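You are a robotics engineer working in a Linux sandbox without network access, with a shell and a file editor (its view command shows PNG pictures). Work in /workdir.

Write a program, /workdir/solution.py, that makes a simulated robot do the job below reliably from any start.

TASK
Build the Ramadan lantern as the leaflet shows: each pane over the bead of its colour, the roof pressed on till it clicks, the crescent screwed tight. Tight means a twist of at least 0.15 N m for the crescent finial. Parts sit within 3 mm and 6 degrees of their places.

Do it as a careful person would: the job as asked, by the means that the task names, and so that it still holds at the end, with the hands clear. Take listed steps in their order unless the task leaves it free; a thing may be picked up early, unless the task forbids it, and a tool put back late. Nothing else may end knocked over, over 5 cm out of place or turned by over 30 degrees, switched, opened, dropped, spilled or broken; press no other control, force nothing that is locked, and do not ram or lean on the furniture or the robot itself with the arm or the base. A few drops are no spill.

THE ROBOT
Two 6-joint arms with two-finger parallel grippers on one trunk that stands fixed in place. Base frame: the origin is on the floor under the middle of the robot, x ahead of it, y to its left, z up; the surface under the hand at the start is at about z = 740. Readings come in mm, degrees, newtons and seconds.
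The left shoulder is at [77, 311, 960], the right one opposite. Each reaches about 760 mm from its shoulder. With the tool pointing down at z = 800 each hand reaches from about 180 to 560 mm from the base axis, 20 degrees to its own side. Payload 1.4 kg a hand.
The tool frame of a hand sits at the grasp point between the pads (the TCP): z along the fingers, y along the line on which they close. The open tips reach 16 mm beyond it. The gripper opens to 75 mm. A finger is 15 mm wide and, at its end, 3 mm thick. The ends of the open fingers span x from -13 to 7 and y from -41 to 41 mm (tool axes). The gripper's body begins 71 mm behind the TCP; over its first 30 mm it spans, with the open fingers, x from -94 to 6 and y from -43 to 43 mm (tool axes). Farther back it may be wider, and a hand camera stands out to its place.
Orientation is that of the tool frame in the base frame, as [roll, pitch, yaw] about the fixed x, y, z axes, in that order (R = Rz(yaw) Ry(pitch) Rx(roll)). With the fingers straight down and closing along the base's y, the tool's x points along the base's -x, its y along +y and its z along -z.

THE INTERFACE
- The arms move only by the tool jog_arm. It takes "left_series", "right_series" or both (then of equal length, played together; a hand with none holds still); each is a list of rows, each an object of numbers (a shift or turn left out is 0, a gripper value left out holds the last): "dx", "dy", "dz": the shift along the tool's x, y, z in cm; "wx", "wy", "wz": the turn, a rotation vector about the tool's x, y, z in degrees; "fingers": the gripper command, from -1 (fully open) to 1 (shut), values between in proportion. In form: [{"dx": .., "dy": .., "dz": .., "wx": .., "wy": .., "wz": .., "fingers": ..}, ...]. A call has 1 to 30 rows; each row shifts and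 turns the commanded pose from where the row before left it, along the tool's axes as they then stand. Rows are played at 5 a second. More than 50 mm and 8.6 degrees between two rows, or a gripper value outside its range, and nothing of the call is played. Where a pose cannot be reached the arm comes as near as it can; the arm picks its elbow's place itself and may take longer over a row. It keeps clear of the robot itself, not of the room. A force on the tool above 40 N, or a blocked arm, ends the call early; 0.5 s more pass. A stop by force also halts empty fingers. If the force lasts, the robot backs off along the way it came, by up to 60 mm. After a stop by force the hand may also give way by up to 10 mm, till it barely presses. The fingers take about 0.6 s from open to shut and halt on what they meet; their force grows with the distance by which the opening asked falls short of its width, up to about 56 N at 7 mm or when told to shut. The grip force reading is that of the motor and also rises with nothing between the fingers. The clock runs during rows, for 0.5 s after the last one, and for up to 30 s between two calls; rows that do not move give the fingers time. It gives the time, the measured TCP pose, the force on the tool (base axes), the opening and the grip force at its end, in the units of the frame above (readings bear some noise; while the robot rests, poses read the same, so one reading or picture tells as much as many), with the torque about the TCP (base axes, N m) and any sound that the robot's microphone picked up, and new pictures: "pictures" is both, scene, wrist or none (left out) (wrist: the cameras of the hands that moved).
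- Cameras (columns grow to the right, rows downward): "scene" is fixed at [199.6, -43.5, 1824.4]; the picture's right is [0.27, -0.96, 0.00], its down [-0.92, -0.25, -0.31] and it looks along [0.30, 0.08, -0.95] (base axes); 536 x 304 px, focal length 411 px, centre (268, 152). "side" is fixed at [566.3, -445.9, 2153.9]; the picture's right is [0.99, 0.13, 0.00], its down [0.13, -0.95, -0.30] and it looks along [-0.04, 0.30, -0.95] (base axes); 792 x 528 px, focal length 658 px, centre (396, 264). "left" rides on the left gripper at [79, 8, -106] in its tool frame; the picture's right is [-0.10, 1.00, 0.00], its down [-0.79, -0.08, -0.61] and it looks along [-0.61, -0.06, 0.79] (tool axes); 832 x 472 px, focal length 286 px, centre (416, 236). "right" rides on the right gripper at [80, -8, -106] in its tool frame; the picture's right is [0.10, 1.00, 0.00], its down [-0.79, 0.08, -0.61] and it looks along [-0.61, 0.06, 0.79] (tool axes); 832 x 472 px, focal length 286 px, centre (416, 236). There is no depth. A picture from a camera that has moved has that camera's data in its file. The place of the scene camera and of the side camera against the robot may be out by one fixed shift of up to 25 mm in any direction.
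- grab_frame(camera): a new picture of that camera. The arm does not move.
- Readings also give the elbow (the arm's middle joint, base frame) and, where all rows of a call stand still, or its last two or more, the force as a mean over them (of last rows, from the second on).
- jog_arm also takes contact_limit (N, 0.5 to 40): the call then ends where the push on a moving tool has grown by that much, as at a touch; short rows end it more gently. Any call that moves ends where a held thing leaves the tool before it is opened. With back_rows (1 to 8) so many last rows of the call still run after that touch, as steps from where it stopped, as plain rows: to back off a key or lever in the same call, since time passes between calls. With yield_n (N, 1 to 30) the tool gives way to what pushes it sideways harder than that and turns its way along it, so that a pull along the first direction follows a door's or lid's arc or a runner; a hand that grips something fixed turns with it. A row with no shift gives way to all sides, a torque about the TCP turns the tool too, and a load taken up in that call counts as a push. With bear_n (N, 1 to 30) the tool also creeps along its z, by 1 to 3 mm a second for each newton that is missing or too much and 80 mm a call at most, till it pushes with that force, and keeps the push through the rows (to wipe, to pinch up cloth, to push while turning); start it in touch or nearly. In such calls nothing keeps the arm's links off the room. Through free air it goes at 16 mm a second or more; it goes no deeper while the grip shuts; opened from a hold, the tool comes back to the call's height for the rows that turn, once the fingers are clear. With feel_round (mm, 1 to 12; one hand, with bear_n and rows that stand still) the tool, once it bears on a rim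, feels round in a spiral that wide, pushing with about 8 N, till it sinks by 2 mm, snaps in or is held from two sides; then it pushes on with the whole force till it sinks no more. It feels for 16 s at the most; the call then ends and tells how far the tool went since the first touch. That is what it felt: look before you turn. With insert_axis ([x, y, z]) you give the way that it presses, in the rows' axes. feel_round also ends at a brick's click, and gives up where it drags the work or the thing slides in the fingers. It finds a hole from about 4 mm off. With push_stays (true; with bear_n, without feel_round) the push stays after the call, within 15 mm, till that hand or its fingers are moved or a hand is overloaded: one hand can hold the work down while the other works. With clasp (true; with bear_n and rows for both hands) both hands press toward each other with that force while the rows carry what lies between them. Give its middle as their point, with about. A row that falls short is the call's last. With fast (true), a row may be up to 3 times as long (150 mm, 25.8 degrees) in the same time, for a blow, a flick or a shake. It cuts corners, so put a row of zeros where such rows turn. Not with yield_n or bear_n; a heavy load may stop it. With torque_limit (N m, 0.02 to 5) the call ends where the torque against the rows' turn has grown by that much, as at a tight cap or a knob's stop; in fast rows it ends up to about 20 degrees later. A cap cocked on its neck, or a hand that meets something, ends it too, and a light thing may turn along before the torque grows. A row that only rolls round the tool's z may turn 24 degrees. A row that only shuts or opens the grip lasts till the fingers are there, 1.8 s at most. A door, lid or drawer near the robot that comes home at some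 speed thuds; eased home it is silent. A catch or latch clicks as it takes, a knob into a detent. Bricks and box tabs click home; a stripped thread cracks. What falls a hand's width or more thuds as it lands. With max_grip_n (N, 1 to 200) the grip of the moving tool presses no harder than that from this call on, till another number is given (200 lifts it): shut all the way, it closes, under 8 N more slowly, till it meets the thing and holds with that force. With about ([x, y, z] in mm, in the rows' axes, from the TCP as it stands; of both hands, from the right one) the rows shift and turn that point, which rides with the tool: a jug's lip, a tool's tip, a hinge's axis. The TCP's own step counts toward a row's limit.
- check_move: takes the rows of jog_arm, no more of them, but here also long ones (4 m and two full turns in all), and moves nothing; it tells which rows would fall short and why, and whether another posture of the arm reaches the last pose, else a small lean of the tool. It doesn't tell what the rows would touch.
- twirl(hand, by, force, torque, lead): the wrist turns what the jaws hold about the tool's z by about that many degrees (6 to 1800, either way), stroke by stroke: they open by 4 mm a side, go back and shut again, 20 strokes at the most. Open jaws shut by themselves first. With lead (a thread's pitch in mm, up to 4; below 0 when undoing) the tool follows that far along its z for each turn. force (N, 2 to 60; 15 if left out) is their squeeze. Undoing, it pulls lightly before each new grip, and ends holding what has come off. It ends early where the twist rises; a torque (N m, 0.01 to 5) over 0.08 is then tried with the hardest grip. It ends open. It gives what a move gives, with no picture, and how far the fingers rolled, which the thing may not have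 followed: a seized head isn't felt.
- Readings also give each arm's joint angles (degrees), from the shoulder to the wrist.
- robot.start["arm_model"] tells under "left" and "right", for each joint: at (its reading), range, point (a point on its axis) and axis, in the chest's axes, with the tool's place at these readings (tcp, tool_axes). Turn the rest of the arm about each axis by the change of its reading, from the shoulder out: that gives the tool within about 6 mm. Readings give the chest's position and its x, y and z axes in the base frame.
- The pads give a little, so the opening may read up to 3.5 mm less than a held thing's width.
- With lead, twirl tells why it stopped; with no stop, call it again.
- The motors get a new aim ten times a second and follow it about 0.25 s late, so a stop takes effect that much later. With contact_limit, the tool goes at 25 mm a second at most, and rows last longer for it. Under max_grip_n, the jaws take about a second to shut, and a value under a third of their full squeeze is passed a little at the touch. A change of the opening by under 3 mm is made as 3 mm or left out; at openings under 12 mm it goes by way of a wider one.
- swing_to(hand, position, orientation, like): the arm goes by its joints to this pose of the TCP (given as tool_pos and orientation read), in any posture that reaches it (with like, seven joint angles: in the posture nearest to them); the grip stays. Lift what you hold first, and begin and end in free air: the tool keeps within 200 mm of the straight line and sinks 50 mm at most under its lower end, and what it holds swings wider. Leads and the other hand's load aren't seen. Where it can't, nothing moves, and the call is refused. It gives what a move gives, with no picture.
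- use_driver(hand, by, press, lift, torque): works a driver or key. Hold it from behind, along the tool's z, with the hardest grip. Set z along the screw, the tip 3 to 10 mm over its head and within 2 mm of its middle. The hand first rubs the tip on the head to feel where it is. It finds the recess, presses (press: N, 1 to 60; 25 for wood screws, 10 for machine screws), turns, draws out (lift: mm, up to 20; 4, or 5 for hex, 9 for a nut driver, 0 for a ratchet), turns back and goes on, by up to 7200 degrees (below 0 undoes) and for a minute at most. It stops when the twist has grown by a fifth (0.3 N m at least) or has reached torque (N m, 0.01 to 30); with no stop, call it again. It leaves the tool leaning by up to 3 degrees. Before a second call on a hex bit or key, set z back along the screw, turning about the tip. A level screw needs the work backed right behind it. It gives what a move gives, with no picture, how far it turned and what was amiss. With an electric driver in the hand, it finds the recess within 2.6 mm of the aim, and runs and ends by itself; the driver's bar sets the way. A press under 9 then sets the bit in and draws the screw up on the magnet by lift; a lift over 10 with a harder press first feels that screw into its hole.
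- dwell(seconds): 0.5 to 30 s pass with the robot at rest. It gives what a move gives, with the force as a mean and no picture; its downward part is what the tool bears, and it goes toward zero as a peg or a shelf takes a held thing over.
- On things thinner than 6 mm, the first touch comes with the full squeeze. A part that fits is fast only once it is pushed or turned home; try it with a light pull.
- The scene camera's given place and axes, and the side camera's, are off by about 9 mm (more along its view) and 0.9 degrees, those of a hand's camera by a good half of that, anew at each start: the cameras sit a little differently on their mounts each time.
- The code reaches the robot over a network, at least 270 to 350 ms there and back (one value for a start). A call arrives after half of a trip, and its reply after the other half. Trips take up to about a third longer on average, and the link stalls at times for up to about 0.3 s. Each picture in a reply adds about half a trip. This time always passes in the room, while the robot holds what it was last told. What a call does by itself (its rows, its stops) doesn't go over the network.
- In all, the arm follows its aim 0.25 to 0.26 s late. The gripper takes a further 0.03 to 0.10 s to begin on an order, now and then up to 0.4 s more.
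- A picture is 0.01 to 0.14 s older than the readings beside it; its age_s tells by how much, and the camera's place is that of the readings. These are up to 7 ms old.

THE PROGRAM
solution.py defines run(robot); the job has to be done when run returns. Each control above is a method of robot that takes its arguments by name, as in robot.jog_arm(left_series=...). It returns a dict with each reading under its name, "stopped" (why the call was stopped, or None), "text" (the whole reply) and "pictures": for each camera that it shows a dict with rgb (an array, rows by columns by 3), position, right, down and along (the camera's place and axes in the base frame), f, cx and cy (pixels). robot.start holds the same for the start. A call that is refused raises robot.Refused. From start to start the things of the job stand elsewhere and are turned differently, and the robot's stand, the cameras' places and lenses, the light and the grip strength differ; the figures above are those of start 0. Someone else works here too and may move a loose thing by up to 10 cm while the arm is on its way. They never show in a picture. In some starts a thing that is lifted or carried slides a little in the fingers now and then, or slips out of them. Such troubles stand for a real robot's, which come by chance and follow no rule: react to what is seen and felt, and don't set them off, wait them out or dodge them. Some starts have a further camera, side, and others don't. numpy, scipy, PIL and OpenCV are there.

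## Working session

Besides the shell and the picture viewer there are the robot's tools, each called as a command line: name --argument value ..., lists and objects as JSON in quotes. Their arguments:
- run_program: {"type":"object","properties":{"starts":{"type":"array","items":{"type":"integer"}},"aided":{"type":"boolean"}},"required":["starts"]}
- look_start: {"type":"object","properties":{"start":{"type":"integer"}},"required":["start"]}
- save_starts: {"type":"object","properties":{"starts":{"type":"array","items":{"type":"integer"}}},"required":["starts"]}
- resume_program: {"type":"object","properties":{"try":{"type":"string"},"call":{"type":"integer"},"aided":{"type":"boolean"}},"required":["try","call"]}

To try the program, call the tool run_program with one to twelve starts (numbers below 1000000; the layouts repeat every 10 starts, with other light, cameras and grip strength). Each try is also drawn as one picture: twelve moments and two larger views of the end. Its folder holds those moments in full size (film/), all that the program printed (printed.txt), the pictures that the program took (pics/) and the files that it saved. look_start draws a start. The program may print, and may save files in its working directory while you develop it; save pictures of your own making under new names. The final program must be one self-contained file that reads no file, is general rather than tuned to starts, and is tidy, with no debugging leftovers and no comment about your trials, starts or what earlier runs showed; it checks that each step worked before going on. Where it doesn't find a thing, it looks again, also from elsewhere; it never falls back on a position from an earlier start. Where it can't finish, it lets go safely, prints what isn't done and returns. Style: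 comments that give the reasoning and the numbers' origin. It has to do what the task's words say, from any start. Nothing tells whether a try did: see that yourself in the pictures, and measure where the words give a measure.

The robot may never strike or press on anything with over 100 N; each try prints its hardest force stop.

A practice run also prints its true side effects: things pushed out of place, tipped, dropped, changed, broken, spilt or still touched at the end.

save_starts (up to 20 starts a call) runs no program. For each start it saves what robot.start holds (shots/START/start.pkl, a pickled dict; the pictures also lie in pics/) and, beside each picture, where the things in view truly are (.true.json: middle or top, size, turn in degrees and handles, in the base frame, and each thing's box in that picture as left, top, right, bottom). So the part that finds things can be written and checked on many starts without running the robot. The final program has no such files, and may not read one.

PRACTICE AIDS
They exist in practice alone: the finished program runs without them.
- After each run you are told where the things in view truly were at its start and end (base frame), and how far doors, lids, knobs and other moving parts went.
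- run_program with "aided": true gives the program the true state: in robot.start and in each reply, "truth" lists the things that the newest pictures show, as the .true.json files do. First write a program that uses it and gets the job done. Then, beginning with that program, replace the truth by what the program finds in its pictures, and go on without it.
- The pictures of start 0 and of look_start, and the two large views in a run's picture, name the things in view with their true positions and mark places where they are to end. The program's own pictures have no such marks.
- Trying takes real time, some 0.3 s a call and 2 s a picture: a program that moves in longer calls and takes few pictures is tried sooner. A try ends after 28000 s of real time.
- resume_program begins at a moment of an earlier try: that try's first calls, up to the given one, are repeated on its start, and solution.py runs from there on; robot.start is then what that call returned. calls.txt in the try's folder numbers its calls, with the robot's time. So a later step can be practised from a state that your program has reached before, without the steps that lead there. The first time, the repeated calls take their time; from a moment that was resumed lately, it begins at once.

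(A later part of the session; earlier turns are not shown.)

```bash
cd /workdir/dev; sed -n 560,852p src/e_job.py
```

```text
                sight = unit(apply(inverse(pose) @ higher(T, 30), arm.mount[:3, 3]) - part.shape.middle)
                cost += 300 * max(0, 0.35 - abs(sight[1]))
            if like is not None:
                cost += 0.1 * min(30, norm(amounts(inverse(like) @ T)[3:]))
            if gap > 6:
                yield min(arm.ease(T), arm.ease(higher(T, 45))), cost, (grip, side % part.turns[1], pitch), grasp, pose

    def plan(self, part, pose, seat, placings, like=None):
        """The merit of the grasp that best suits both where a part lies and its seat, that grasp, and the part's pose.

        Below zero it serves for taking only. placings keeps what was worked out for the seat.
        """
        options, best = self.grasps(part, pose, like), (-np.inf, None, pose)
        for taking, cost, key, grasp, pose in sorted(options, key=lambda option: option[1] - option[0]):
            if taking > 0 and 50 + taking - cost > best[0]:
                if key not in placings:
                    placings[key] = self.best_turn(part, seat, inverse(grasp))[0]
                merit = 50 + min(taking, placings[key]) - cost if placings[key] > 2 else taking - cost - 20
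                best = max(best, (merit, grasp, pose), key=lambda entry: entry[0])
        return best

    # -- taking a part and laying it down

    def come_over(self, part, pose, seat):
        """Brings the open hand over a part and looks again. Returns the part's pose and the tool's for gripping it."""
        arm, placings, target, gap = self.arm, {}, None, None
        try:
            for _ in range(6):
                _, grasp, pose = self.plan(part, pose, seat, placings, target)
                if grasp is None:
                    raise Failed('it lies out of reach')
                target = pose @ grasp
                above = arm.tool[2, 3] - target[2, 3]
                off = amounts(inverse(arm.tool) @ higher(target, above))
                log('plan', _, angle(grasp[:3, 2], UP), grasp[:3, 3], off)
                if gap == 22 and norm(off[:3]) < 6 and norm(off[3:]) < 6:
                    break
                if gap and norm(off[:3]) < 20 and norm(off[3:]) < 15:
                    gap = 22
                    arm.go(higher(target, max(gap, above - 8)), higher(target, gap), pace=0.5, pictures='wrist')
                else:
                    gap = 45
                    self.travel(higher(target, gap), width=part.opening, pictures='wrist')
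                self.last_place, view = apply(pose, part.shape.middle)[:2], arm.view()
                if self.other.part:  # held aloft, a pane mirrors the ceiling, so it is found by its edges alone
                    view.blockers += self.neighbours
                    fit = view.refit(part.shape, pose, LOOSE, good=0.8, tries=20)
                    log('aloft', fit.score, fit.count, '' if fit.pose is None else show(fit.pose))
                else:
                    fit = self.spot(view, part, self.last_place, 0, True, pose)
                    if self.off_rails(apply(pose, part.shape.points())) < 30:
                        self.find_rack(view, [self.rack])
                if fit.score < part.sure - 0.1:
                    raise Failed('it is no longer where it was')
                pose = fit.pose
        finally:
            self.tried += [target] * (target is not None)
        return pose, target

    def take(self, part, pose, seat):
        """Grips a part and lifts it, or takes it out of the other hand."""
        arm = self.arm
        pose, target = self.come_over(part, pose, seat)
        arm.go(higher(target, 15), pace=0.3)
        arm.settle(ZERO, target[:3, 3] + 14 * UP, 1.5)
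        try:
            held = self.reach_down(part, pose, target)
            arm.hold(width=0, max_grip_n=part.force)
            log('grip', arm.width, apply(held, part.grips[0] * UP))
            if abs(arm.width - part.width) > 4:
                raise Failed('the fingers missed it')
        except Failed:
            arm.let_go(part.opening)  # or they would lift whatever they have caught instead
            raise
        arm.part, arm.hold_score, self.doubts = part, 1.0, 0
        arm.held = arm.gripped = shift(0, -apply(held, part.grips[0] * UP)[1]) @ held  # the fingers centre it
        if self.other.part:
            with self.other_at_work():
                self.arm.let_go(part.opening)
                self.arm.go(self.arm.tool @ shift(0, 0, -45), pace=0.4)
                self.park()
            self.neighbours = []
        else:
            arm.go(higher(arm.tool, LIFT), pace=0.25)

    def reach_down(self, part, pose, target):
        """Lowers the open fingers round a part. Returns where that then lies in the tool's axes."""
        arm = self.arm
        # A part that lies is hardly higher than the error in height, so there the tips go on till they touch.
        low = self.ground(part, pose) > apply(target, fingers(0))[:, 2].min() - 4
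        extra = 8 * (low and part is not DOME_PART)
        short = arm.sink(ZERO, target[:3, 3] - extra * UP) - extra
        # A finger may have landed on a board's edge; close beside the part it gets past that.
        for aside in (0, 5, -5):
            if low and short > 5:
                arm.hold(width=part.width + 7)
                short = arm.sink(ZERO, apply(target, [0, aside, 0]) - extra * UP) - extra
        if not low and short < 2:
            arm.settle(ZERO, target[:3, 3], 1.5)
        log('short', short, low)
        touched = extra > 0 and short > 1 - extra  # that tells the height better than the picture did
        held = inverse(arm.tool) @ higher(pose, min(short, 4) * touched)
        if part.shape.gaps(apply(inverse(held), PAD)).min() > 6:
            raise Failed('something is in the way of the fingers')
        if low and part.fence:  # a flat pane is only 3 thick
            arm.press(ZERO, -6 * UP)
        return held

    def drags(self, part, pose):
        """The ways to draw a flat pane along by a fingertip: the tool's pose at the start, and the shift."""
        if not part.fence or abs(pose[2, 1]) < 0.95:
            return []
        arm, hand, tips = self.arm, np.r_[BULK, fingers(0)], swept(0, 0)
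        # Between the rails it has 2 mm of play, so they guide it; only its inner part is kept from crossing them.
        inner = apply(pose, [(x, 0, z) for x in (-18, 0, 18) for z in (8, 51, 94)])

        def leeway(T):
            return min(arm.room(T), arm.room(higher(T, 45)), self.gap(T, hand) - 12, self.off_rails(apply(T, tips)),
                       apply(T, BULK)[:, 2].min() - RAILS)

        def free(move):
            way = np.concatenate([inner + f * move[:3, 3] for f in np.linspace(0.1, 1, 18)])
            return min(leeway(T), leeway(move @ T), self.off_rails(way) + 2, self.gap(move @ T, 16 * UP[None]) - 48) > 2

        leans = [(0, 0), *itertools.product((15, 30), ROUND[::3])]
        starts = (shift(*apply(pose, z * UP)) @ rz(way) @ ry(lean) @ rz(roll - way) @ ry(180) @ shift(0, 0, -16)
                  for z in (51, 20, 82) for lean, way in leans for roll in (0, 50, -50, -100, 100))
        T = max(starts, key=lambda T: min(leeway(T), 20) - 0.2 * angle(T[:3, 2], -UP))
        first = 0 if self.rack is None else heading(self.rack[:, 0])
        return [(T, move) for move in (shift(*apply(rz(first + way), [90, 0, 0])) for way in ROUND[::2]) if free(move)]

    def drag(self, part, pose):
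        """Draws a flat pane to where the table is free all round it, and toward where the arm works best."""
        arm, middle = self.arm, apply(pose, part.shape.middle) * [1, 1, 0] + TABLE * UP
        view = self.look_at(middle, 330, 0, 65) or self.view()

        def cost(way):
            spot = apply(way[1], middle)
            on_board = 0 if self.rack is None else max(0, 190 - norm((spot - self.rack[:3, 3])[:2]))
            return view.clutter(spot, 70) + norm(spot[:2] - (380, 200 * arm.left)) / 800 + on_board / 100

        T, move = min(self.drags(part, pose), key=cost)
        log('drag', show(T), move[:2, 3])
        self.tried, self.last_place = [], apply(move, middle)[:2]
        self.travel(higher(T, 40), width=0)
        arm.go(higher(T, 14), pace=0.3)
        arm.sink(ZERO, T[:3, 3] - 10 * UP)
        pressing = higher(arm.tool, -10)  # about 4 N
        arm.go(pressing, move @ pressing, pace=0.3)
        arm.go(higher(arm.tool, 45), pace=0.3)

    def lay_aside(self, seat):
        """Sets the part down on a free spot, turned so that it can be taken anew to suit its seat."""
        arm, part, placings, ways = self.arm, self.arm.part, {}, []
        around = np.array([320, 230 * arm.left, TABLE])
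        view = self.look_at(around, 330, 0, 65) or self.view()
        view.blockers.append((self.lantern, self.frame))
        spots = sorted((around + (x, y, 0) for x in range(-40, 121, 40) for y in range(-120, 121, 40)),
                       key=lambda spot: view.clutter(spot, 55) + norm(spot - around) / 2000)
        level_grip = rz(90 - heading(inverse(arm.held)[:, 1])) @ shift(*-part.shape.middle)
        for rank, spot in enumerate(spots):
            if ways and rank >= 4:
                break
            for tilt, yaw in itertools.product(part.tilts, ROUND[::2]):
                lay = rz(yaw) @ ry(tilt) @ level_grip
                pose = shift(*spot[:2], TABLE - apply(lay, part.shape.points())[:, 2].min()) @ lay
                T = pose @ inverse(arm.held)
                lowest = min(apply(T, BULK), key=lambda point: point[2])
                if min(arm.room(T), arm.room(higher(T, 45)), self.gap(T) - 15, lowest[2] - TABLE - 15) > 4:
                    clutter = view.clutter(spot, 55) + view.clutter([*lowest[:2], TABLE], 55)
                    # A pane ends up flat in any case, so it is best laid flat.
                    merit = abs(tilt) if part.fence else max(self.plan(part, pose, seat, placings)[0], -100)
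                    # A little chance keeps it from repeating a way that has not led on.
                    ways.append((merit - 60 * clutter + self.dice.normal(0, 3), pose))
        if not ways:
            raise Failed('there is no way to set it down')
        _, pose = max(ways, key=lambda way: way[0])
        log('aside', _, show(pose))
        target = pose @ inverse(arm.held)
        self.travel(higher(target, 40))
        arm.go(higher(target, 16), pace=0.3)
        arm.sink(ZERO, target[:3, 3] - 20 * UP)
        self.last_place = apply(pose, part.shape.middle)[:2]
        arm.let_go(part.opening)
        arm.go(higher(arm.tool, 45), pace=0.5)

    def hand_over(self, seat):
        """Holds a pane out to the other hand, which takes it by its free end, with a grip that suits the seat."""
        giver, part, before, stand, placings = self.arm, self.arm.part, self.frame, self.stand, {}
        held = max(giver.held, end_over(part, giver.held), key=lambda T: norm(apply(T, PANE_HEIGHT * UP)))
        self.use(self.other)
        self.park()
        apart = shift(*(self.frame - before)[:3, 3] * (stand == self.stand))  # from the giver's places to the taker's

        def merit(pose):
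            T = pose @ inverse(held)
            room = min(giver.room(T), giver.room(T @ shift(0, 0, -45)), apply(T, BULK)[:, 2].min() - CLUTTER)
            self.neighbours = [(BODY, apart @ T), (hand_shape(part.width), apart @ T)]
            return self.plan(part, apart @ pose, seat, placings)[0] + 0.3 * min(room, 25) if room > 5 else -np.inf

        places = [shift(*MEETING) @ shift(x, y * giver.left) for x, y in ((0, 50), (0, -30), (60, 10))]
        pose = max((place @ rz(yaw) @ rx(tilt) @ shift(*-part.shape.middle)
                    for place in places for yaw in ROUND[::2] for tilt in range(-90, 91, 20)), key=merit)
        log('handover', merit(pose), show(pose))
        if merit(pose) == -np.inf:
            self.neighbours = []
            self.use(giver)
            return self.lay_aside(seat)
        self.last_place = MEETING[:2]
        with self.other_at_work():
            self.travel(pose @ inverse(held))
        self.take(part, apart @ giver.tool @ held, seat)

    # -- putting a part in its place

    def hover(self, part, seat):
        """Brings the part over its seat. Where it hides the lantern, that is looked at from both sides first."""
        arm, rise = self.arm, part.entry - seat[2, 3] + HOVER
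        over, stand, tops = higher(self.frame @ seat, rise) @ inverse(arm.held), self.stand, []
        self.travel(over, pictures='wrist')
        view = self.view()
        if len(view.edges(self.lantern, self.frame)[0]) >= 110:
            return view

        def merit(offset):
            T = shift(*offset) @ over
            upper = view.edges(self.lantern, shift(*-offset) @ self.frame)[0][:, 2] > self.top - 110
            return upper.sum() - 0.6 * norm(offset) + 100 * min(0, arm.room(T) - 3, self.gap(T, arm.points()) - 12)

        for side in (0, 180):
            turns = heading(over[:, 1]) + side + np.arange(-75, 76, 25)
            offset = max((apply(rz(a), [r, 0, z]) for a in turns for r in (40, 65, 90) for z in (3, 20)), key=merit)
            log('aside', merit(offset), offset)
            if merit(offset) > -50:
                arm.go(over, shift(*offset) @ over, pictures='wrist')
                if self.find_lantern(self.view(), self.frame).pose is not None:
                    tops.append(self.frame[:2, 3])
        if not tops or stand != self.stand or norm(tops[0] - tops[-1]) > 7:
            self.seek_lantern()
            self.doubts += stand == self.stand
            raise Failed('the lantern is not where it was')
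        self.frame = shift(*(tops[0] - tops[-1]) / 2) @ self.frame
        arm.go(higher(self.frame @ seat, rise) @ inverse(arm.held), pictures='wrist')
        return self.view()

    def enter(self, part, seat):
        """Looks and corrects till the part has gone in. Returns the seat's pose as this posture sees it."""
        arm, view, over = self.arm, self.hover(part, seat), part.entry - seat[2, 3]
        stops, touching, clear = [], False, 6
        for _ in range(20):
            if not arm.load_seen:
                self.doubts += 1
                raise Failed('it does not show in the fingers')
            place, foot = self.follow_lantern(view) @ seat, arm.held[:3, 3]
            error = amounts(inverse(place) @ arm.tool @ arm.held)
            gap = error[2] - over
            log('enter', gap, error)
            # A picture gives the depth to 3 mm; against an earlier miss the arm's readings give it to 1.
            if touching and norm(error[:2]) < 4.5 and (gap < -0.6 * part.bite or arm.tool[2, 3] < max(stops) - 3.5):
                return place
            # After a miss the aim is varied, mostly along the camera's view, where one picture tells least.
            along = rz(heading(place[:3, 3] - view.camera[:3, 3]))
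            aim = shift(*apply(along, [*SECOND_AIMS[len(stops) % len(SECOND_AIMS)], 0])) @ place @ shift(0, 0, over)
            crooked = norm(error[3:5] if part.turns is ROUND else error[3:]) > 2
            if touching or gap < 0:
                clear, touching = max(6, gap + 5), False
                arm.go(higher(arm.tool, clear - gap), aim @ shift(0, 0, clear) @ inverse(arm.held),
                       pace=0.3, pictures='wrist')
            elif crooked or gap > clear + 6 or norm(error[:2]) > 6:
                arm.go(aim @ shift(0, 0, clear) @ inverse(arm.held), pace=0.36, pictures='wrist')
            else:
                arm.settle(foot, apply(aim, (clear - 2) * UP))
                arm.sink(foot, apply(aim, -part.bite * UP))
                log('sunk', (inverse(aim) @ arm.tool @ arm.held)[:3, 3])
                stops, touching = stops + [arm.tool[2, 3]], True
            view = self.view()
        self.doubts += 1
        raise Failed('it would not go in')

    def put(self, part, seat):
        arm = self.arm
        place = self.enter(part, seat)
        rise = self.release(part, seat, arm.held)[1]
        end = place @ shift(0, 0, rise)
        if (arm.tool @ arm.held)[2, 3] - end[2, 3] > 10:
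            arm.go(end @ shift(0, 0, 5) @ inverse(arm.held), pace=0.25)
        short = arm.sink(arm.held[:3, 3], end[:3, 3])
        log('down', short, amounts(inverse(end) @ arm.tool @ arm.held))
        # The roof rests on its catches, and a candle held askew binds in its cup till it is let go.
        # A pane that has strayed sideways is beside its grooves.
        if short > max(6, part.halt - rise) or norm((end - arm.tool @ arm.held)[:2, 3]) > 6:
            arm.go(higher(end, part.entry - seat[2, 3] + 10) @ inverse(arm.held), pace=0.3)
            self.doubts += 1
```

```bash
cd /workdir/dev; cat src/b_shapes.py
```

```text
# ---------------------------------------------------------------- shapes

GLASS = ('red', 'green', 'blue')  # in the leaflet's order
PAINTS = (*GLASS, 'brass', 'copper', 'wax')


class Shape:
    """A rigid thing: points along its edges, spots of known colour, and the convex solids that can hide them."""

    def __init__(self, name, height, fading=0.2):
        self.name = name
        self.fading = fading  # the share of its edges that each pixel of blur wipes out
        self.middle = np.array([0, 0, height / 2])
        self.marks = np.zeros((0, 5, 3))
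        self.limbs = np.zeros((0, 4))  # radius, height and slope of a turned surface
        self.spots = np.zeros((0, 4))  # a point on the surface and its place in PAINTS
        self.solids = []

    def mark(self, point, direction, facing=(ZERO, ZERO), tone=ZERO):
        """An edge point. It shows only from the side of both facing normals.

        tone, where it is known, is how the colour changes across the edge toward its right-hand side.
        """
        self.marks = np.r_[self.marks, [[point, unit(direction), tone, *facing]]]

    def line(self, a, b, count, T=np.eye(4)):
        a, b = apply(T, [a, b])
        for f in (np.arange(count) + 0.5) / count:
            self.mark(a + f * (b - a), b - a)

    def circle(self, radius, z, count, T=np.eye(4)):
        for a in np.arange(count) * 360 / count:
            self.mark(apply(T @ rz(a), [radius, 0, z]), (T @ rz(a))[:3, 1])

    def plate_edge(self, point, outward, half, tone=ZERO):
        """A point on the outline of a plate in the x-z plane: its near corner, or the far one where the wall shows."""
        for face in (np.array([0, 1.0, 0]), np.array([0, -1.0, 0])):
            for wall in (1, -1):
                self.mark(point - wall * half * face, np.cross(outward, face), (face, wall * outward), tone)

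    def paint(self, name, points, around=1):
        """Spots of one colour, repeated so many times round the axis."""
        for a in np.arange(around) * 360 / around:
            self.spots = np.r_[self.spots, np.c_[apply(rz(a), points), [PAINTS.index(name)] * len(points)]]

    def solid(self, corners, T=np.eye(4)):
        planes = ConvexHull(apply(T, corners)).equations
        self.solids.append(planes[np.unique(planes.round(3), axis=0, return_index=True)[1]])

    def box(self, xs, ys, zs):
        self.solid([(x, y, z) for x in xs for y in ys for z in zs])

    def turned(self, profile, count):
        """A convex body of revolution from (radius, height) pairs; its outline depends on the eye."""
        for a, b in zip(np.array(profile, float), np.array(profile[1:], float)):
            along = [[*(a + f * (b - a)), *unit(b - a)] for f in (np.arange(count) + 0.5) / count]
            self.limbs = np.r_[self.limbs, along]
        self.solid([apply(rz(a), [r, 0, z]) for a in range(0, 360, 20) for r, z in profile])

    def joined(self, other, T, edges):
        """This shape with another one fixed to it at T; a turned surface has to stand on the axis."""
        s = copy.copy(self)
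        s.solids = self.solids + [planes @ inverse(T) for planes in other.solids]
        s.spots = np.r_[self.spots, np.c_[apply(T, other.spots[:, :3]), other.spots[:, 3]]]
        if edges:
            marks = other.marks.copy()
            marks[:, 0], marks[:, [1, 3, 4]] = apply(T, marks[:, 0]), marks[:, [1, 3, 4]] @ T[:3, :3].T
            s.marks, s.limbs = np.r_[s.marks, marks], np.r_[s.limbs, other.limbs + [0, T[2, 3], 0, 0]]
        return s

    def points(self):
        """Points along all edges, and on the axis of the turned surfaces."""
        return np.r_[self.marks[:, 0], np.outer(self.limbs[:, 1], UP)]

    def gaps(self, points):
        """About how far each point lies outside the solids."""
        return np.min([(points @ planes[:, :3].T + planes[:, 3]).max(1) for planes in self.solids], axis=0)

    def edges(self, eye):
        """Point, direction and tone of each edge point that faces an eye given in the thing's own axes."""
        facing = np.einsum('nkj,nj->nk', self.marks[:, 3:], eye - self.marks[:, 0]).min(1) >= 0
        found = [self.marks[facing, :3]]
        r, z, dr, dz = self.limbs.T
        grazing = (r + dr / dz * (eye[2] - z)) / max(norm(eye[:2]), 1e-6)
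        r, z, dr, dz, grazing = (v[abs(grazing) < 1] for v in (r, z, dr, dz, grazing))
        for side in (1, -1):
            a = math.atan2(eye[1], eye[0]) + side * np.arccos(grazing)
            c, s = np.cos(a), np.sin(a)
            found.append(np.c_[r * c, r * s, z, dr * c, dr * s, dz, np.outer(z, ZERO)].reshape(-1, 3, 3))
        return np.concatenate(found)

    def hides(self, eye, points, grow):
        """Which points lie behind the solids, these being grown by so much."""
        hidden = np.zeros(len(points), bool)
        for planes in self.solids:
            rate = (points - eye) @ planes[:, :3].T + 1e-9
            cross = (grow - planes[:, :3] @ eye - planes[:, 3]) / rate
            enter = np.where(rate < 0, cross, 0).max(1)
            hidden |= enter < np.minimum(np.where(rate > 0, cross, 1).min(1), 1)
        return hidden


# All sizes below were measured on the parts. Each part's origin is the middle of its underside.
# The six faces of the frame and of the roof look along y, turned by multiples of 60 degrees.
HEX = math.tan(math.pi / 6)  # half a side for each mm of apothem
FLOOR, POST_TOP, PANE_APOTHEM = 24.0, 128.0, 52.0
PANE_HEIGHT, CANDLE_HEIGHT, DOME_HEIGHT = 102.0, 86.0, 42.0
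ROOF_STEP, STUD_TIP = 61.3, 112.0
RACK_ROWS = (-5, 69)  # where the two slots run along the panes' board
# Heights in the lantern. The crescent's nut drops 8 onto the stud and is then screwed down by 6.
ROOF_SEAT, DOME_SEAT, FINIAL_START, FINIAL_SEAT, NUT_GRIP = 120.0, 176.0, 224.0, 218.0, 237.0
# Changes of colour in View.tones (brightness, redness, yellowness): onto brass, and from brass onto glass.
BRASS_TONE = unit([0, 0.25, 1])
GLASS_TONES = {'red': unit([0, 1, -0.3]), 'green': unit([0, -1, -0.2]), 'blue': unit([0, -0.1, -1])}


def frame_shape():
    s = Shape('frame', POST_TOP, fading=0.42)  # the edges of a post lie close together
    s.solid([apply(rz(60 * k), [a * HEX, a, z]) for k in range(6) for a, z in ((75, 0), (75, 6), (60, FLOOR))])
    for k in range(6):
        face = rz(60 * k)
        for a, z, count in ((75, 0, 14), (75, 6, 14), (60, FLOOR, 10)):
            s.line([-a * HEX, a, z], [a * HEX, a, z], count, face)
        s.line([75 * HEX, 75, 6], [60 * HEX, 60, FLOOR], 4, face)
        s.line([57 * HEX, 57, FLOOR], [57 * HEX, 57, POST_TOP], 14, face)
        for side in (1, -1):
            # A post holds a pane between two lips, whose tops slope inward to lead it in.
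            for back, groove in ((57, 54.5), (47, 49.5)):
                lip = ((back, FLOOR), (back, POST_TOP), (0.8 * back + 0.2 * groove, POST_TOP),
                       (groove, POST_TOP - 6), (groove, FLOOR))
                s.solid([(side * x, a, z) for a, z in lip for x in (21, a * HEX)], face)
                s.line([side * 21, back, FLOOR], [side * 21, back, POST_TOP], 14, face)
                s.line([side * 21, back, POST_TOP], [side * back * HEX, back, POST_TOP], 4, face)
            s.solid([(side * x, a, z) for a in (49.5, 54.5) for x, z in
                     ((26.5, FLOOR), (26.5, POST_TOP - 6), (a * HEX, FLOOR), (a * HEX, POST_TOP))], face)
    s.turned([(14.3, FLOOR), (14.3, 46)], 4)
    for radius, z in ((14.3, FLOOR), (14.3, 46), (12.4, 46)):
        s.circle(radius, z, 16)
    s.paint('brass', [(-22, 68, 15), (22, 68, 15), (0, 32, FLOOR), (25, 57, 60), (-25, 57, 100)], 6)
    return s


def bead(colour):
    """The bead on the frame's slope under the first face."""
    s = Shape(colour + ' bead', 0)
    s.paint(colour, [(x, 74 + y, 19 - y) for x in (-2, 2) for y in (-1.5, 1.5)])
    return s


def roof_shape():
    s = Shape('roof', STUD_TIP)
    s.solid([apply(rz(60 * k), [a * HEX, a, z]) for k in range(6) for a, z in ((61, 0), (61, 10.7), (23.2, 38.7))])
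    for k in range(6):
        face = rz(60 * k)
        for z in (0, 10.7):
            s.line([-61 * HEX, 61, z], [61 * HEX, 61, z], 16, face)
        s.line([61 * HEX, 61, 0], [61 * HEX, 61, 10.7], 2, face)
        s.line([61 * HEX, 61, 10.7], [23.2 * HEX, 23.2, 38.7], 12, face)
        for a, z, row in ((50.7, 18.5, (-14, 0, 14)), (41.8, 25.1, (-7, 7)), (33.8, 31.1, (0,))):
            for x in row:
                s.circle(1.7, 0, 4, face @ shift(x, a, z) @ rx(-36.5))
    for radius, low, high in ((23.1, 38.7, 56), (19, 56, ROOF_STEP)):
        s.turned([(radius, low), (radius, high)], 4)
        s.circle(radius, high, 24)
    s.turned([(2.4, ROOF_STEP), (2.4, STUD_TIP - 1)], 14)
    s.paint('brass', [(-22, 56, 15), (22, 56, 15), (0, 28, 36), (0, 23.1, 48)], 6)
    return s


def dome_shape():
    s = Shape('dome', DOME_HEIGHT)
    s.turned([(23.8, 0), (26.9, 5), (27.7, 13), (28, 20.4), (24.2, 28), (17.6, 35), (8.8, DOME_HEIGHT)], 4)
    for radius, z, count in ((23.8, 0, 36), (28, 20.4, 40), (3.5, DOME_HEIGHT, 14)):
        s.circle(radius, z, count)
    s.paint('copper', [(27.7, 0, 12), (24.2, 0, 28), (14, 0, 38)], 10)
    return s


def finial_shape():
    s = Shape('finial', 54)
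    s.turned([(12.2, 0), (12.2, 15)], 8)
    s.turned([(12.2, 15), (6.7, 20)], 3)
    s.turned([(6.7, 20), (2.9, 25)], 3)
    s.circle(12.2, 0, 28)
    s.circle(12.2, 15, 28)
    # The crescent is a plate in the x-z plane, bounded by an outer and an inner arc.
    for radius, z, reach, outward in ((16, 39.6, 130, 1), (12.15, 44.3, 100, -1)):
        for a in np.radians(np.linspace(-reach, reach, 22)):
            ray = np.array([math.sin(a), 0, -math.cos(a)])
            s.plate_edge(radius * ray + z * UP, outward * ray, 1.6)
    s.paint('brass', [(12.2, 0, 4), (12.2, 0, 11), (8, 0, 19)], 6)
    s.paint('brass', [(0, 0, 28), (6, 0, 29), (11, 0, 33)], 2)
    return s


def pane_shape(colour, hidden=0.0):
    """A pane, 1 thick, in its brass rim, 3.5 wide and 3 thick; hidden is how much of its foot a rack covers."""
    s = Shape(colour + ' pane', PANE_HEIGHT)
    borders = [(np.array([x, 0, z]), unit([x, 0, 0])) for x in (-26, 26) for z in np.linspace(hidden + 6, 96, 18)]
    for z, outward in ((PANE_HEIGHT, UP), (0, -UP))[:1 if hidden else 2]:
        borders += [(np.array([x, 0, z]), outward) for x in np.linspace(-20, 20, 14)]
    for point, outward in borders:
        s.plate_edge(point, outward, 1.5, BRASS_TONE)
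        for face in (np.array([0, 1.0, 0]), np.array([0, -1.0, 0])):
            for wall, depth in ((1, 1.5), (-1, 0.5)):  # the glass ends at the rim's corner, or at the foot of its wall
                s.mark(point - 3.5 * outward + depth * face, np.cross(outward, face), (face, wall * outward),
                       GLASS_TONES[colour])
    s.box((-26, 26), (-0.5, 0.5), (0, PANE_HEIGHT))
    s.paint(colour, [(x, 1, z) for x in (-17, 0, 17) for z in np.linspace(hidden + 10, 93, 5)], 2)
    return s


def candle_shape(hidden=0.0):
    s = Shape('candle', CANDLE_HEIGHT)
    s.turned([(10, hidden), (10, CANDLE_HEIGHT - 2)], 24)
    s.circle(10, CANDLE_HEIGHT - 2, 16)
    s.circle(7.6, CANDLE_HEIGHT, 24)
    s.paint('wax', [(10, 0, z) for z in np.linspace(hidden + 8, 78, 5)], 6)
    if not hidden:
        s.circle(10, 0, 24)
    return s


def wick_shape():
    s = Shape('wick', CANDLE_HEIGHT)
    s.turned([(0.8, CANDLE_HEIGHT + 1), (0.8, CANDLE_HEIGHT + 6)], 12)
    s.solids = candle_shape().solids
    return s


def rack_shape():
    """The rails and the candle's cup on the panes' board. The board lends only its edges, as parts may lie on it."""
    s = Shape('rack', 32)
    for side in (1, -1):
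        s.line([-115, 100 * side, 12], [115, 100 * side, 12], 16)
        s.line([115 * side, -100, 12], [115 * side, 100, 12], 16)
        for row in RACK_ROWS:
            inner, outer = row + 2 * side, row + 8.5 * side
            s.box((-106, 106), (inner, outer), (12, 32))
            for y, z in ((inner, 32), (outer, 32), (outer, 12)):
                s.line([-106, y, z], [106, y, z], 12)
            for x in (-106, 106):
                s.line([x, outer, 12], [x, outer, 32], 3)
    s.solid([apply(rz(a), [17, 0, z]) for a in range(0, 360, 30) for z in (12, 32)], shift(0, -70))
    for radius in (11.5, 17):
        s.circle(radius, 32, 16, shift(0, -70))
    return s


def hand_shape(width):
    """The fingers' outlines as the hand's own camera sees them, and what of the hand blocks its view."""
    s = Shape('hand', 0)
    outline = ((-37.3, 0, -30), (-7.6, 0, 14.2), (5.6, 0, 15), (5.6, 2.7, 15), (8.1, 5.9, -14.8), (9.8, 18.7, -50))
    for side in (1, -1):
        finger = np.diag([1.0, side, 1, 1]) @ shift(0, width / 2)
        for a, b, count in zip(outline, outline[1:], (14, 4, 2, 10, 12)):
            s.line(a, b, count, finger)
        s.solid([*outline, (-7.6, 2.7, 14.2), (-64, 0, -70), (11, 0, -70), (11, 22, -70)], finger)
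    s.box((-94, 12), (-60, 60), (-170, -64))
    return s


def body_shape():
    """What stands behind the fingers: the gripper's body as the task gives it, the wrist, and the camera on its rod."""
    s = Shape('body', 0)
    s.box((-94, 8), (-45, 45), (-101, -71))
    s.box((-80, -10), (-35, 35), (-220, -101))
    s.box((-10, 80), (-14, 14), (-135, -105))
    s.box((66, 104), (-24, 24), (-135, -92))
    s.line([-94, 0, -71], [104, 0, -106], 12)
    return s


BODY, RACK = body_shape(), rack_shape()
FRAME, ROOF, DOME, FINIAL = frame_shape(), roof_shape(), dome_shape(), finial_shape()
CANDLE, HELD_UP_CANDLE, WICK = candle_shape(), candle_shape(20), wick_shape()
PANES = {colour: pane_shape(colour) for colour in GLASS}
RACKED_PANES = {colour: pane_shape(colour, 20) for colour in GLASS}
```

```bash
cd /workdir/dev; cat src/c_vision.py; cat s3.py s4.py s5.py
```

```text
# ---------------------------------------------------------------- vision

# score: the share of the expected edges that are there, 0 to 1; count: how many edge points were in view;
# info: the inverse covariance of the pose, for steps in the thing's own axes.
Fit = namedtuple('Fit', 'pose score count info')
NO_FIT = Fit(None, 0.0, 0, None)
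FAR_EDGE = 690  # beyond this x the arms take nothing, and the leaflet's drawings and the groceries begin


def best_fit(fits):
    return max(fits, key=lambda fit: fit.score, default=NO_FIT)


def colour_cast(rgb):
    """How much too red and too yellow a wrist picture is. The gripper, dark at its foot, serves as a grey card."""
    height, width, _ = rgb.shape
    patch = np.log(cv2.blur(rgb[height * 7 // 10:, width * 3 // 8:width * 5 // 8].astype(np.float32), (5, 5)) + 4)
    r, g, b = np.median(patch[patch.sum(2) <= np.median(patch.sum(2))], axis=0)
    # It reads 0.07 and 0.24 under the room's lamps; brighter things take on four fifths of a change in that.
    return 0.8 * (r - g - 0.07), 0.8 * ((r + g) / 2 - b - 0.24)


def blur_of(rgb):
    """A picture's blur in pixels, from how much further smoothing flattens its strongest edges.

    An edge's slope goes as 1 / sqrt(blur ** 2 + smoothing ** 2).
    """
    grey = np.log(rgb.astype(np.float32).mean(2) + 18)
    fine, coarse = (np.hypot(*np.gradient(cv2.GaussianBlur(grey, (0, 0), smoothing))) for smoothing in (0.5, 2))
    edges = (coarse >= np.percentile(coarse, 97)) & (fine >= 0.9 * cv2.dilate(fine, np.ones((3, 3))))
    ratio = np.clip(np.median(fine[edges] / (coarse[edges] + 1e-9)) ** 2, 2, 16)
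    return math.sqrt((2 ** 2 - 0.5 ** 2 * ratio) / (ratio - 1))


class View:
    """One wrist picture, with the camera's pose and the things known to stand in the way."""

    def __init__(self, picture, camera, cast=(0, 0)):
        self.rgb = picture['rgb']
        self.f = picture['f']
        self.centre = np.array([picture['cx'], picture['cy']]) - 0.5
        self.camera = camera
        self.blockers = []  # (shape, pose)
        self.maps = {}
        self.blur = np.clip(blur_of(self.rgb) - 0.62, 0, 0.7)  # the scores are meant for a usual lens, with 0.62
        # Logarithms make an edge as strong in shadow as in light; the offset keeps dark grain down.
        # Brass on wood differs more in hue than in brightness, so two colour channels join in.
        r, g, b = np.moveaxis(np.log(cv2.GaussianBlur(self.rgb.astype(np.float32), (0, 0), 0.6) + 18), 2, 0)
        self.tones = np.dstack([(r + g + b) / 3, 1.4 * (r - g), 1.2 * ((r + g) / 2 - b)])
        # Ratios of the channels hardly change with the light. The bounds lie midway between the materials;
        # wood, at up to 0.5 in redness and 0.45 of its yellowness, falls between brass and copper.
        # Glass lets its ground shine through: over wood, green turns olive and blue turns mauve.
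        r, g, b = np.moveaxis(np.log(cv2.GaussianBlur(self.rgb.astype(np.float32), (0, 0), 1.0) + 4), 2, 0)
        red, yellow = r - g - cast[0], (r + g) / 2 - b - cast[1]
        self.paints = np.array([(red > 0.6) & (red > 0.75 * yellow),
                                (red < np.clip(0.35 * yellow - 0.33, -0.33, -0.08)) & (yellow > -0.3),
                                (yellow < np.clip(red - 0.22, -0.3, 0.1)) & (red < 0.6),
                                (yellow > 0.85) & (red > -0.1) & (red < 0.37 * yellow),
                                (red > 0.57) & (red > 0.42 * yellow) & (red < 0.75 * yellow),
                                (abs(red - 0.08) < 0.15) & (abs(yellow - 0.25) < 0.35) & (g > 3.7)])

    def pixels(self, local):
        return local[..., :2] / local[..., 2:] * self.f + self.centre

    def shows(self, points):
        """Which base-frame points are in the picture with nothing known in front of them."""
        local = apply(inverse(self.camera), points)
        u = self.pixels(local)
        shown = (local[:, 2] > 15) & (u > 2).all(1) & (u < np.array(self.rgb.shape[1::-1]) - 3).all(1)
        for shape, T in self.blockers:
            back = inverse(T)
            shown[shown] = ~shape.hides(apply(back, self.camera[:3, 3]), apply(back, points[shown]), 1.0)
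        return shown

    def edges(self, shape, T, solid=True):
        """The visible edge points of a shape at pose T: own coordinates, pixels, pixel normals and tones."""
        seen = inverse(self.camera) @ T
        eye = inverse(seen)[:3, 3]
        marks = shape.edges(eye)
        marks = marks[self.shows(apply(T, marks[:, 0]))]
        if solid:
            marks = marks[~shape.hides(eye, marks[:, 0], -0.25)]
        return (marks[:, 0], *self.project(seen, marks), marks[:, 2])

    def project(self, seen, marks):
        u = self.pixels(apply(seen, marks[:, 0]))
        run = self.pixels(apply(seen, marks[:, 0] + 0.1 * marks[:, 1])) - u
        return u, np.c_[-run[:, 1], run[:, 0]] / (np.linalg.norm(run, axis=1)[:, None] + 1e-9)

    def colours(self, shape, T):
        """For each spot of a shape that is in view: whether the picture has its colour there."""
        spots = shape.spots[self.shows(apply(T, shape.spots[:, :3]))]
        seen = inverse(self.camera) @ T
        spots = spots[~shape.hides(inverse(seen)[:3, 3], spots[:, :3], -0.25)]
        column, row = np.rint(self.pixels(apply(seen, spots[:, :3]))).astype(int).T
        return self.paints[spots[:, 3].astype(int), row, column]

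    def share(self, shape, T):
        matches = self.colours(shape, T)
        return matches.sum() / max(len(matches), 4)

    def blank(self, shape, T):
        """Takes the colours of a known thing out of the picture, so that none of it passes for another thing."""
        local = apply(inverse(self.camera) @ T, shape.points())
        outline = self.pixels(local[local[:, 2] > 30]).astype(np.int32)
        if len(outline):
            covered = cv2.fillConvexPoly(np.zeros(self.rgb.shape[:2], np.uint8), cv2.convexHull(outline), 1)
            self.paints[:, cv2.dilate(covered, np.ones((5, 5))) > 0] = False
        self.blockers.append((shape, T))

    def clutter(self, spot, radius):
        """The share of a round patch that is hidden or differs in hue from the table, which fills most of the view."""
        radii = np.r_[np.linspace(8, radius, 6), np.linspace(100, 260, 6)]
        points = np.array([apply(shift(*spot) @ rz(a), [r, 0, 0]) for r in radii for a in range(0, 360, 15)])
        shown = self.shows(points)
        inner = shown[:len(points) // 2]
        if inner.mean() < 0.5:
            return 1.0
        column, row = np.rint(self.pixels(apply(inverse(self.camera), points[shown]))).astype(int).T
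        hues = self.tones[row, column, 1:]
        strange = np.linalg.norm(hues - np.median(hues, axis=0), axis=1) > 0.3
        return float(strange[:inner.sum()].mean() + 0.1 * (1 - inner.mean()))

    def peaks(self, u, normals, tones, reach):
        """The four strongest edges along each normal: offsets in pixels and strengths from 0 to 1."""
        offsets = np.arange(-reach - 1, reach + 1.01, 0.5)
        across = u[:, None] + offsets[:, None] * normals[:, None]
        profile = 0
        for along in (-1.5, 0, 1.5):
            at = (across + along * normals[:, None, ::-1] * [1, -1]).astype(np.float32)
            profile = profile + cv2.remap(self.tones, at, None, cv2.INTER_CUBIC, borderMode=cv2.BORDER_REPLICATE) / 3
        change = profile[:, 2:] - profile[:, :-2]
        slope = np.where(tones.any(1)[:, None], np.einsum('nkj,nj->nk', change, tones), np.linalg.norm(change, axis=2))
        before, here, after = slope[:, :-2], slope[:, 1:-1], slope[:, 2:]
        tops = np.where((here > before) & (here >= after) & (here > 0), here, 0)
        best = np.argsort(-tops, 1)[:, :4]
        tops, before, here, after = (np.take_along_axis(v, best, 1) for v in (tops, before, here, after))
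        between = 0.25 * (before - after) / np.minimum(before - 2 * here + after, -1e-6)
        return offsets[2:-2][best] + between, tops ** 2 / (tops ** 2 + 0.07 ** 2)  # grain stays under 0.07

    def fit(self, shape, guess, spread=4.0, doubt=(10, 10, 10, 4, 4, 4), solid=True, pivot=np.eye(4)):
        """Pulls a shape onto the picture's edges, first from spread pixels away, then from ever nearer.

        doubt is how far the guess may be out, as a step in the axes of a pivot that is fixed to the thing.
        """
        scaled = np.array([amounts(inverse(pivot) @ step(x / 10) @ pivot) * 10 / doubt for x in np.eye(6)])
        T, prior = guess, scaled @ scaled.T
        for sigma in np.geomspace(spread, 0.9, 2 + int(2.2 * math.log(spread))):
            points, u, normals, tones = self.edges(shape, T, solid)
            if len(points) < 12:
                return NO_FIT
            offsets, strengths = self.peaks(u, normals, tones, max(3, round(2.5 * sigma)))
            for _ in range(4):
                seen = inverse(self.camera) @ T
                local = apply(seen, points)
                gaps = offsets - ((self.pixels(local) - u) * normals).sum(1)[:, None]
                pull = strengths * np.exp(-0.5 * (gaps / sigma) ** 2)
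                total = pull.sum(1)
                error, weight = (pull * gaps).sum(1) / (total + 1e-9), total / (total + 0.2)
                rate = np.c_[normals, -(normals * local[:, :2]).sum(1) / local[:, 2]]
                rate = rate * (self.f / local[:, 2:]) @ seen[:3, :3]
                # Neighbouring points err together, so each counts for a quarter.
                jacobian = np.c_[rate, np.radians(np.cross(points, rate))] / (2 * sigma)
                info = jacobian.T @ (jacobian * weight[:, None])
                drive = jacobian.T @ (weight * error) / (2 * sigma) - prior @ amounts(inverse(guess) @ T)
                T = T @ step(np.linalg.solve(info + prior, drive))
        score = np.minimum(pull.max(1) / 0.8, 1).mean() / (1 - shape.fading * self.blur)
        return Fit(T, float(score), len(points), info)

    def refit(self, shape, guess, doubt, good, tries):
        """Fits from the guess and, unless that is good, from poses scattered within the doubt about its middle."""
        best, dice = self.fit(shape, guess, 4, doubt), np.random.default_rng(0)
        for _ in range(tries):
            if best.score > good:
                break
            start = guess @ about(shape.middle, step(dice.normal(0, 0.6, 6) * doubt))
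            best = best_fit([best, self.fit(shape, start, 8, doubt)])
        return best

    def edge_map(self, tone):
        """For 16 directions and at half size: how much more a pixel lies near such an edge than its surroundings."""
        if tone not in self.maps:
            smooth = cv2.GaussianBlur(self.tones, (0, 0), 0.8)
            gx, gy = (cv2.Sobel(smooth, cv2.CV_32F, *order) / 8 for order in ((1, 0), (0, 1)))
            maps = []
            for a in np.arange(16) * math.pi / 8:
                across, along = gx * math.cos(a) + gy * math.sin(a), gy * math.cos(a) - gx * math.sin(a)
                if any(tone):
                    slope = across @ np.float32(tone) - abs(along @ np.float32(tone))
                else:
                    slope = np.linalg.norm(across, axis=2) - np.linalg.norm(along, axis=2)
                slope = np.maximum(slope, 0) ** 2
                near = cv2.dilate(slope / (slope + 0.05 ** 2), np.ones((3, 3)))[::2, ::2]
                near = cv2.GaussianBlur(near, (0, 0), 0.8) - 0.8 * cv2.blur(near, (15, 15))
                maps.append(np.pad(near[1:-1, 1:-1], 1))
            self.maps[tone] = np.array(maps)
        return self.maps[tone]

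    def search(self, shape, stances, around, radius, keep=8):
        """Likely poses of a shape: each stance (a pose with its middle over the origin) is slid over the table.

        Its outline is worked out once for each 60 mm square that has its colour, then only shifted in the picture.
        """
        back, found = inverse(self.camera), []
        slides = np.mgrid[-30:30:2.5, -30:30:2.5].reshape(2, -1).T
        squares = 60.0 * np.arange(-round(radius / 60), round(radius / 60) + 1)
        paint = np.pad(self.paints[int(shape.spots[0, 3]), 2:-2, 2:-2], 2)[::2, ::2]

        def gather(maps, layers, u, moves):
            at = np.rint(u / 2).astype(np.int32)
            column, row = (np.clip(at[:, k, None] + moves[:, k], 0, maps.shape[-1 - k] - 1) for k in (0, 1))
            return maps.ravel()[(layers * maps.shape[-2] + row) * maps.shape[-1] + column].sum(0)

        for x, y in (np.add(around, (x, y)) for x in squares for y in squares if math.hypot(x, y) < radius + 42):
            middle = apply(shift(x, y) @ stances[0], shape.middle)
            local = apply(back, middle + np.c_[slides, np.zeros(len(slides))])
            if local[:, 2].min() < 40:
                continue
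            moves = np.rint((self.pixels(local) - self.pixels(apply(back, middle))) / 2).astype(np.int32)
            free = None
            for stance in stances:
                seen = back @ shift(x, y) @ stance
                eye, spots = inverse(seen)[:3, 3], shape.spots[shape.spots[:, 3] == shape.spots[0, 3], :3]
                spots = spots[~shape.hides(eye, spots, -0.25)]
                painted = gather(paint, 0, self.pixels(apply(seen, spots)), moves) / max(len(spots), 4)
                if painted.max() < 0.35:
                    continue
                if free is None:
                    free = self.shows(apply(self.camera, local)) & (apply(self.camera, local)[:, 0] < FAR_EDGE)
                if not free.any():
                    break
                marks = shape.edges(eye)
                marks = marks[::1 + len(marks) // 200]
                marks = marks[~shape.hides(eye, marks[:, 0], -0.25)]
                u, normals = self.project(seen, marks)
                bins = np.rint(np.arctan2(normals[:, 1], normals[:, 0]) * 8 / math.pi).astype(np.int32)[:, None] % 16
                total = 0
                for tone in set(map(tuple, marks[:, 2])):
                    some = (marks[:, 2] == tone).all(1)
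                    total = total + gather(self.edge_map(tone), bins[some], u[some], moves)
                total = free * (total / max(len(marks), 30) + 0.1) * np.minimum(painted, 0.7)
                found.append((total.max(), shift(*slides[total.argmax()] + (x, y)) @ stance))
        return [T for _, T in sorted(found, key=lambda entry: -entry[0])[:keep]]
from lib import *
ims=[]
for run,ns in (('044_start4022',(349,350,351,353,360,381,382,388,415,416,439,441,446,521,757,758)),):
    R=[r for r in records(run) if r['kind']=='fit' and r['tag']]
    for n in ns:
        g=[r for r in R if r['tag'][0]==n and r['name']=='dome']
        r=max(g,key=lambda r:r['score']*min(1,r['count']/70)); v=view_of(run,r); sh=DOME
        c=v.pixels(apply(inverse(v.camera)@r['pose'],sh.middle)).astype(int); x0=int(np.clip(c[0]-80,0,672)); y0=int(np.clip(c[1]-70,0,332))
        im=overlay(v,[(sh,r['pose'])],(x0,y0,x0+160,y0+140),2); cv2.putText(im,'%d %.2f t%d'%(n,r['score'],angle(r['pose'][:3,2],UP)),(4,16),0,.55,(255,255,255),1); ims.append(im)
sheet(ims,4,'/workdir/pics/m.png')
from lib import *
import lib
lib.log=lambda *a: None
st=pickle.load(open('/workdir/shots/202/start.pkl','rb'))
class R: start=st; Refused=Exception
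job=Job(R); more=load_state(job,'/workdir/runs/044_start4022/state_8.pkl'); part=DOME_PART; seat=more['seats'][-1]; print(more['part'],show(job.frame))
for arm in (job.left,job.right):
    job.arm=arm
    for pitch in (80,90,100,110,120,240,250,260,270,280):
        held=inverse(shift(0,0,19)@ry(pitch)); out=[]
        for a in ROUND:
            T=job.frame@seat@rz(a)@inverse(held); hand=np.r_[BULK,fingers(75)[8:],fingers(55.5)[8:]]
            out.append((min(arm.ease(higher(T,76)),arm.ease(T),arm.ease(higher(T,20))),a,arm.ease(higher(T,76)),arm.ease(T),*[job.gap(higher(T,r),hand) for r in (0,12,24)]))
        print(arm.side,pitch,np.array(max(out)),sum(o[0]>2 for o in out))
from lib import *
run='044_start4022'; R=[r for r in records(run) if r['kind']=='fit' and r['tag']]
for n in (388,441,446,353,757):
    g=[r for r in R if r['tag'][0]==n and r['name']=='dome']; r=max(g,key=lambda r:r['score']); v=view_of(run,r); m=apply(r['pose'],DOME.middle)
    out=[]
    for rad in (17.5,18,18.5,19,19.5,20,20.5):
        s=dome_shape(); s.circle(rad,0,30)
        P=v.search(s,stances(s,m[2]-TABLE,ROUND,(125.5,)),m[:2],0,6)+[shift(*m)@rz(a)@ry(125.5)@shift(*-s.middle) for a in ROUND]
        f=best_fit(v.fit(s,T,6,(8,8,8,10,10,1)) for T in P); out.append('%.2f'%f.score)
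    print(n,out,show(f.pose),f.count,v.share(s,f.pose))
```

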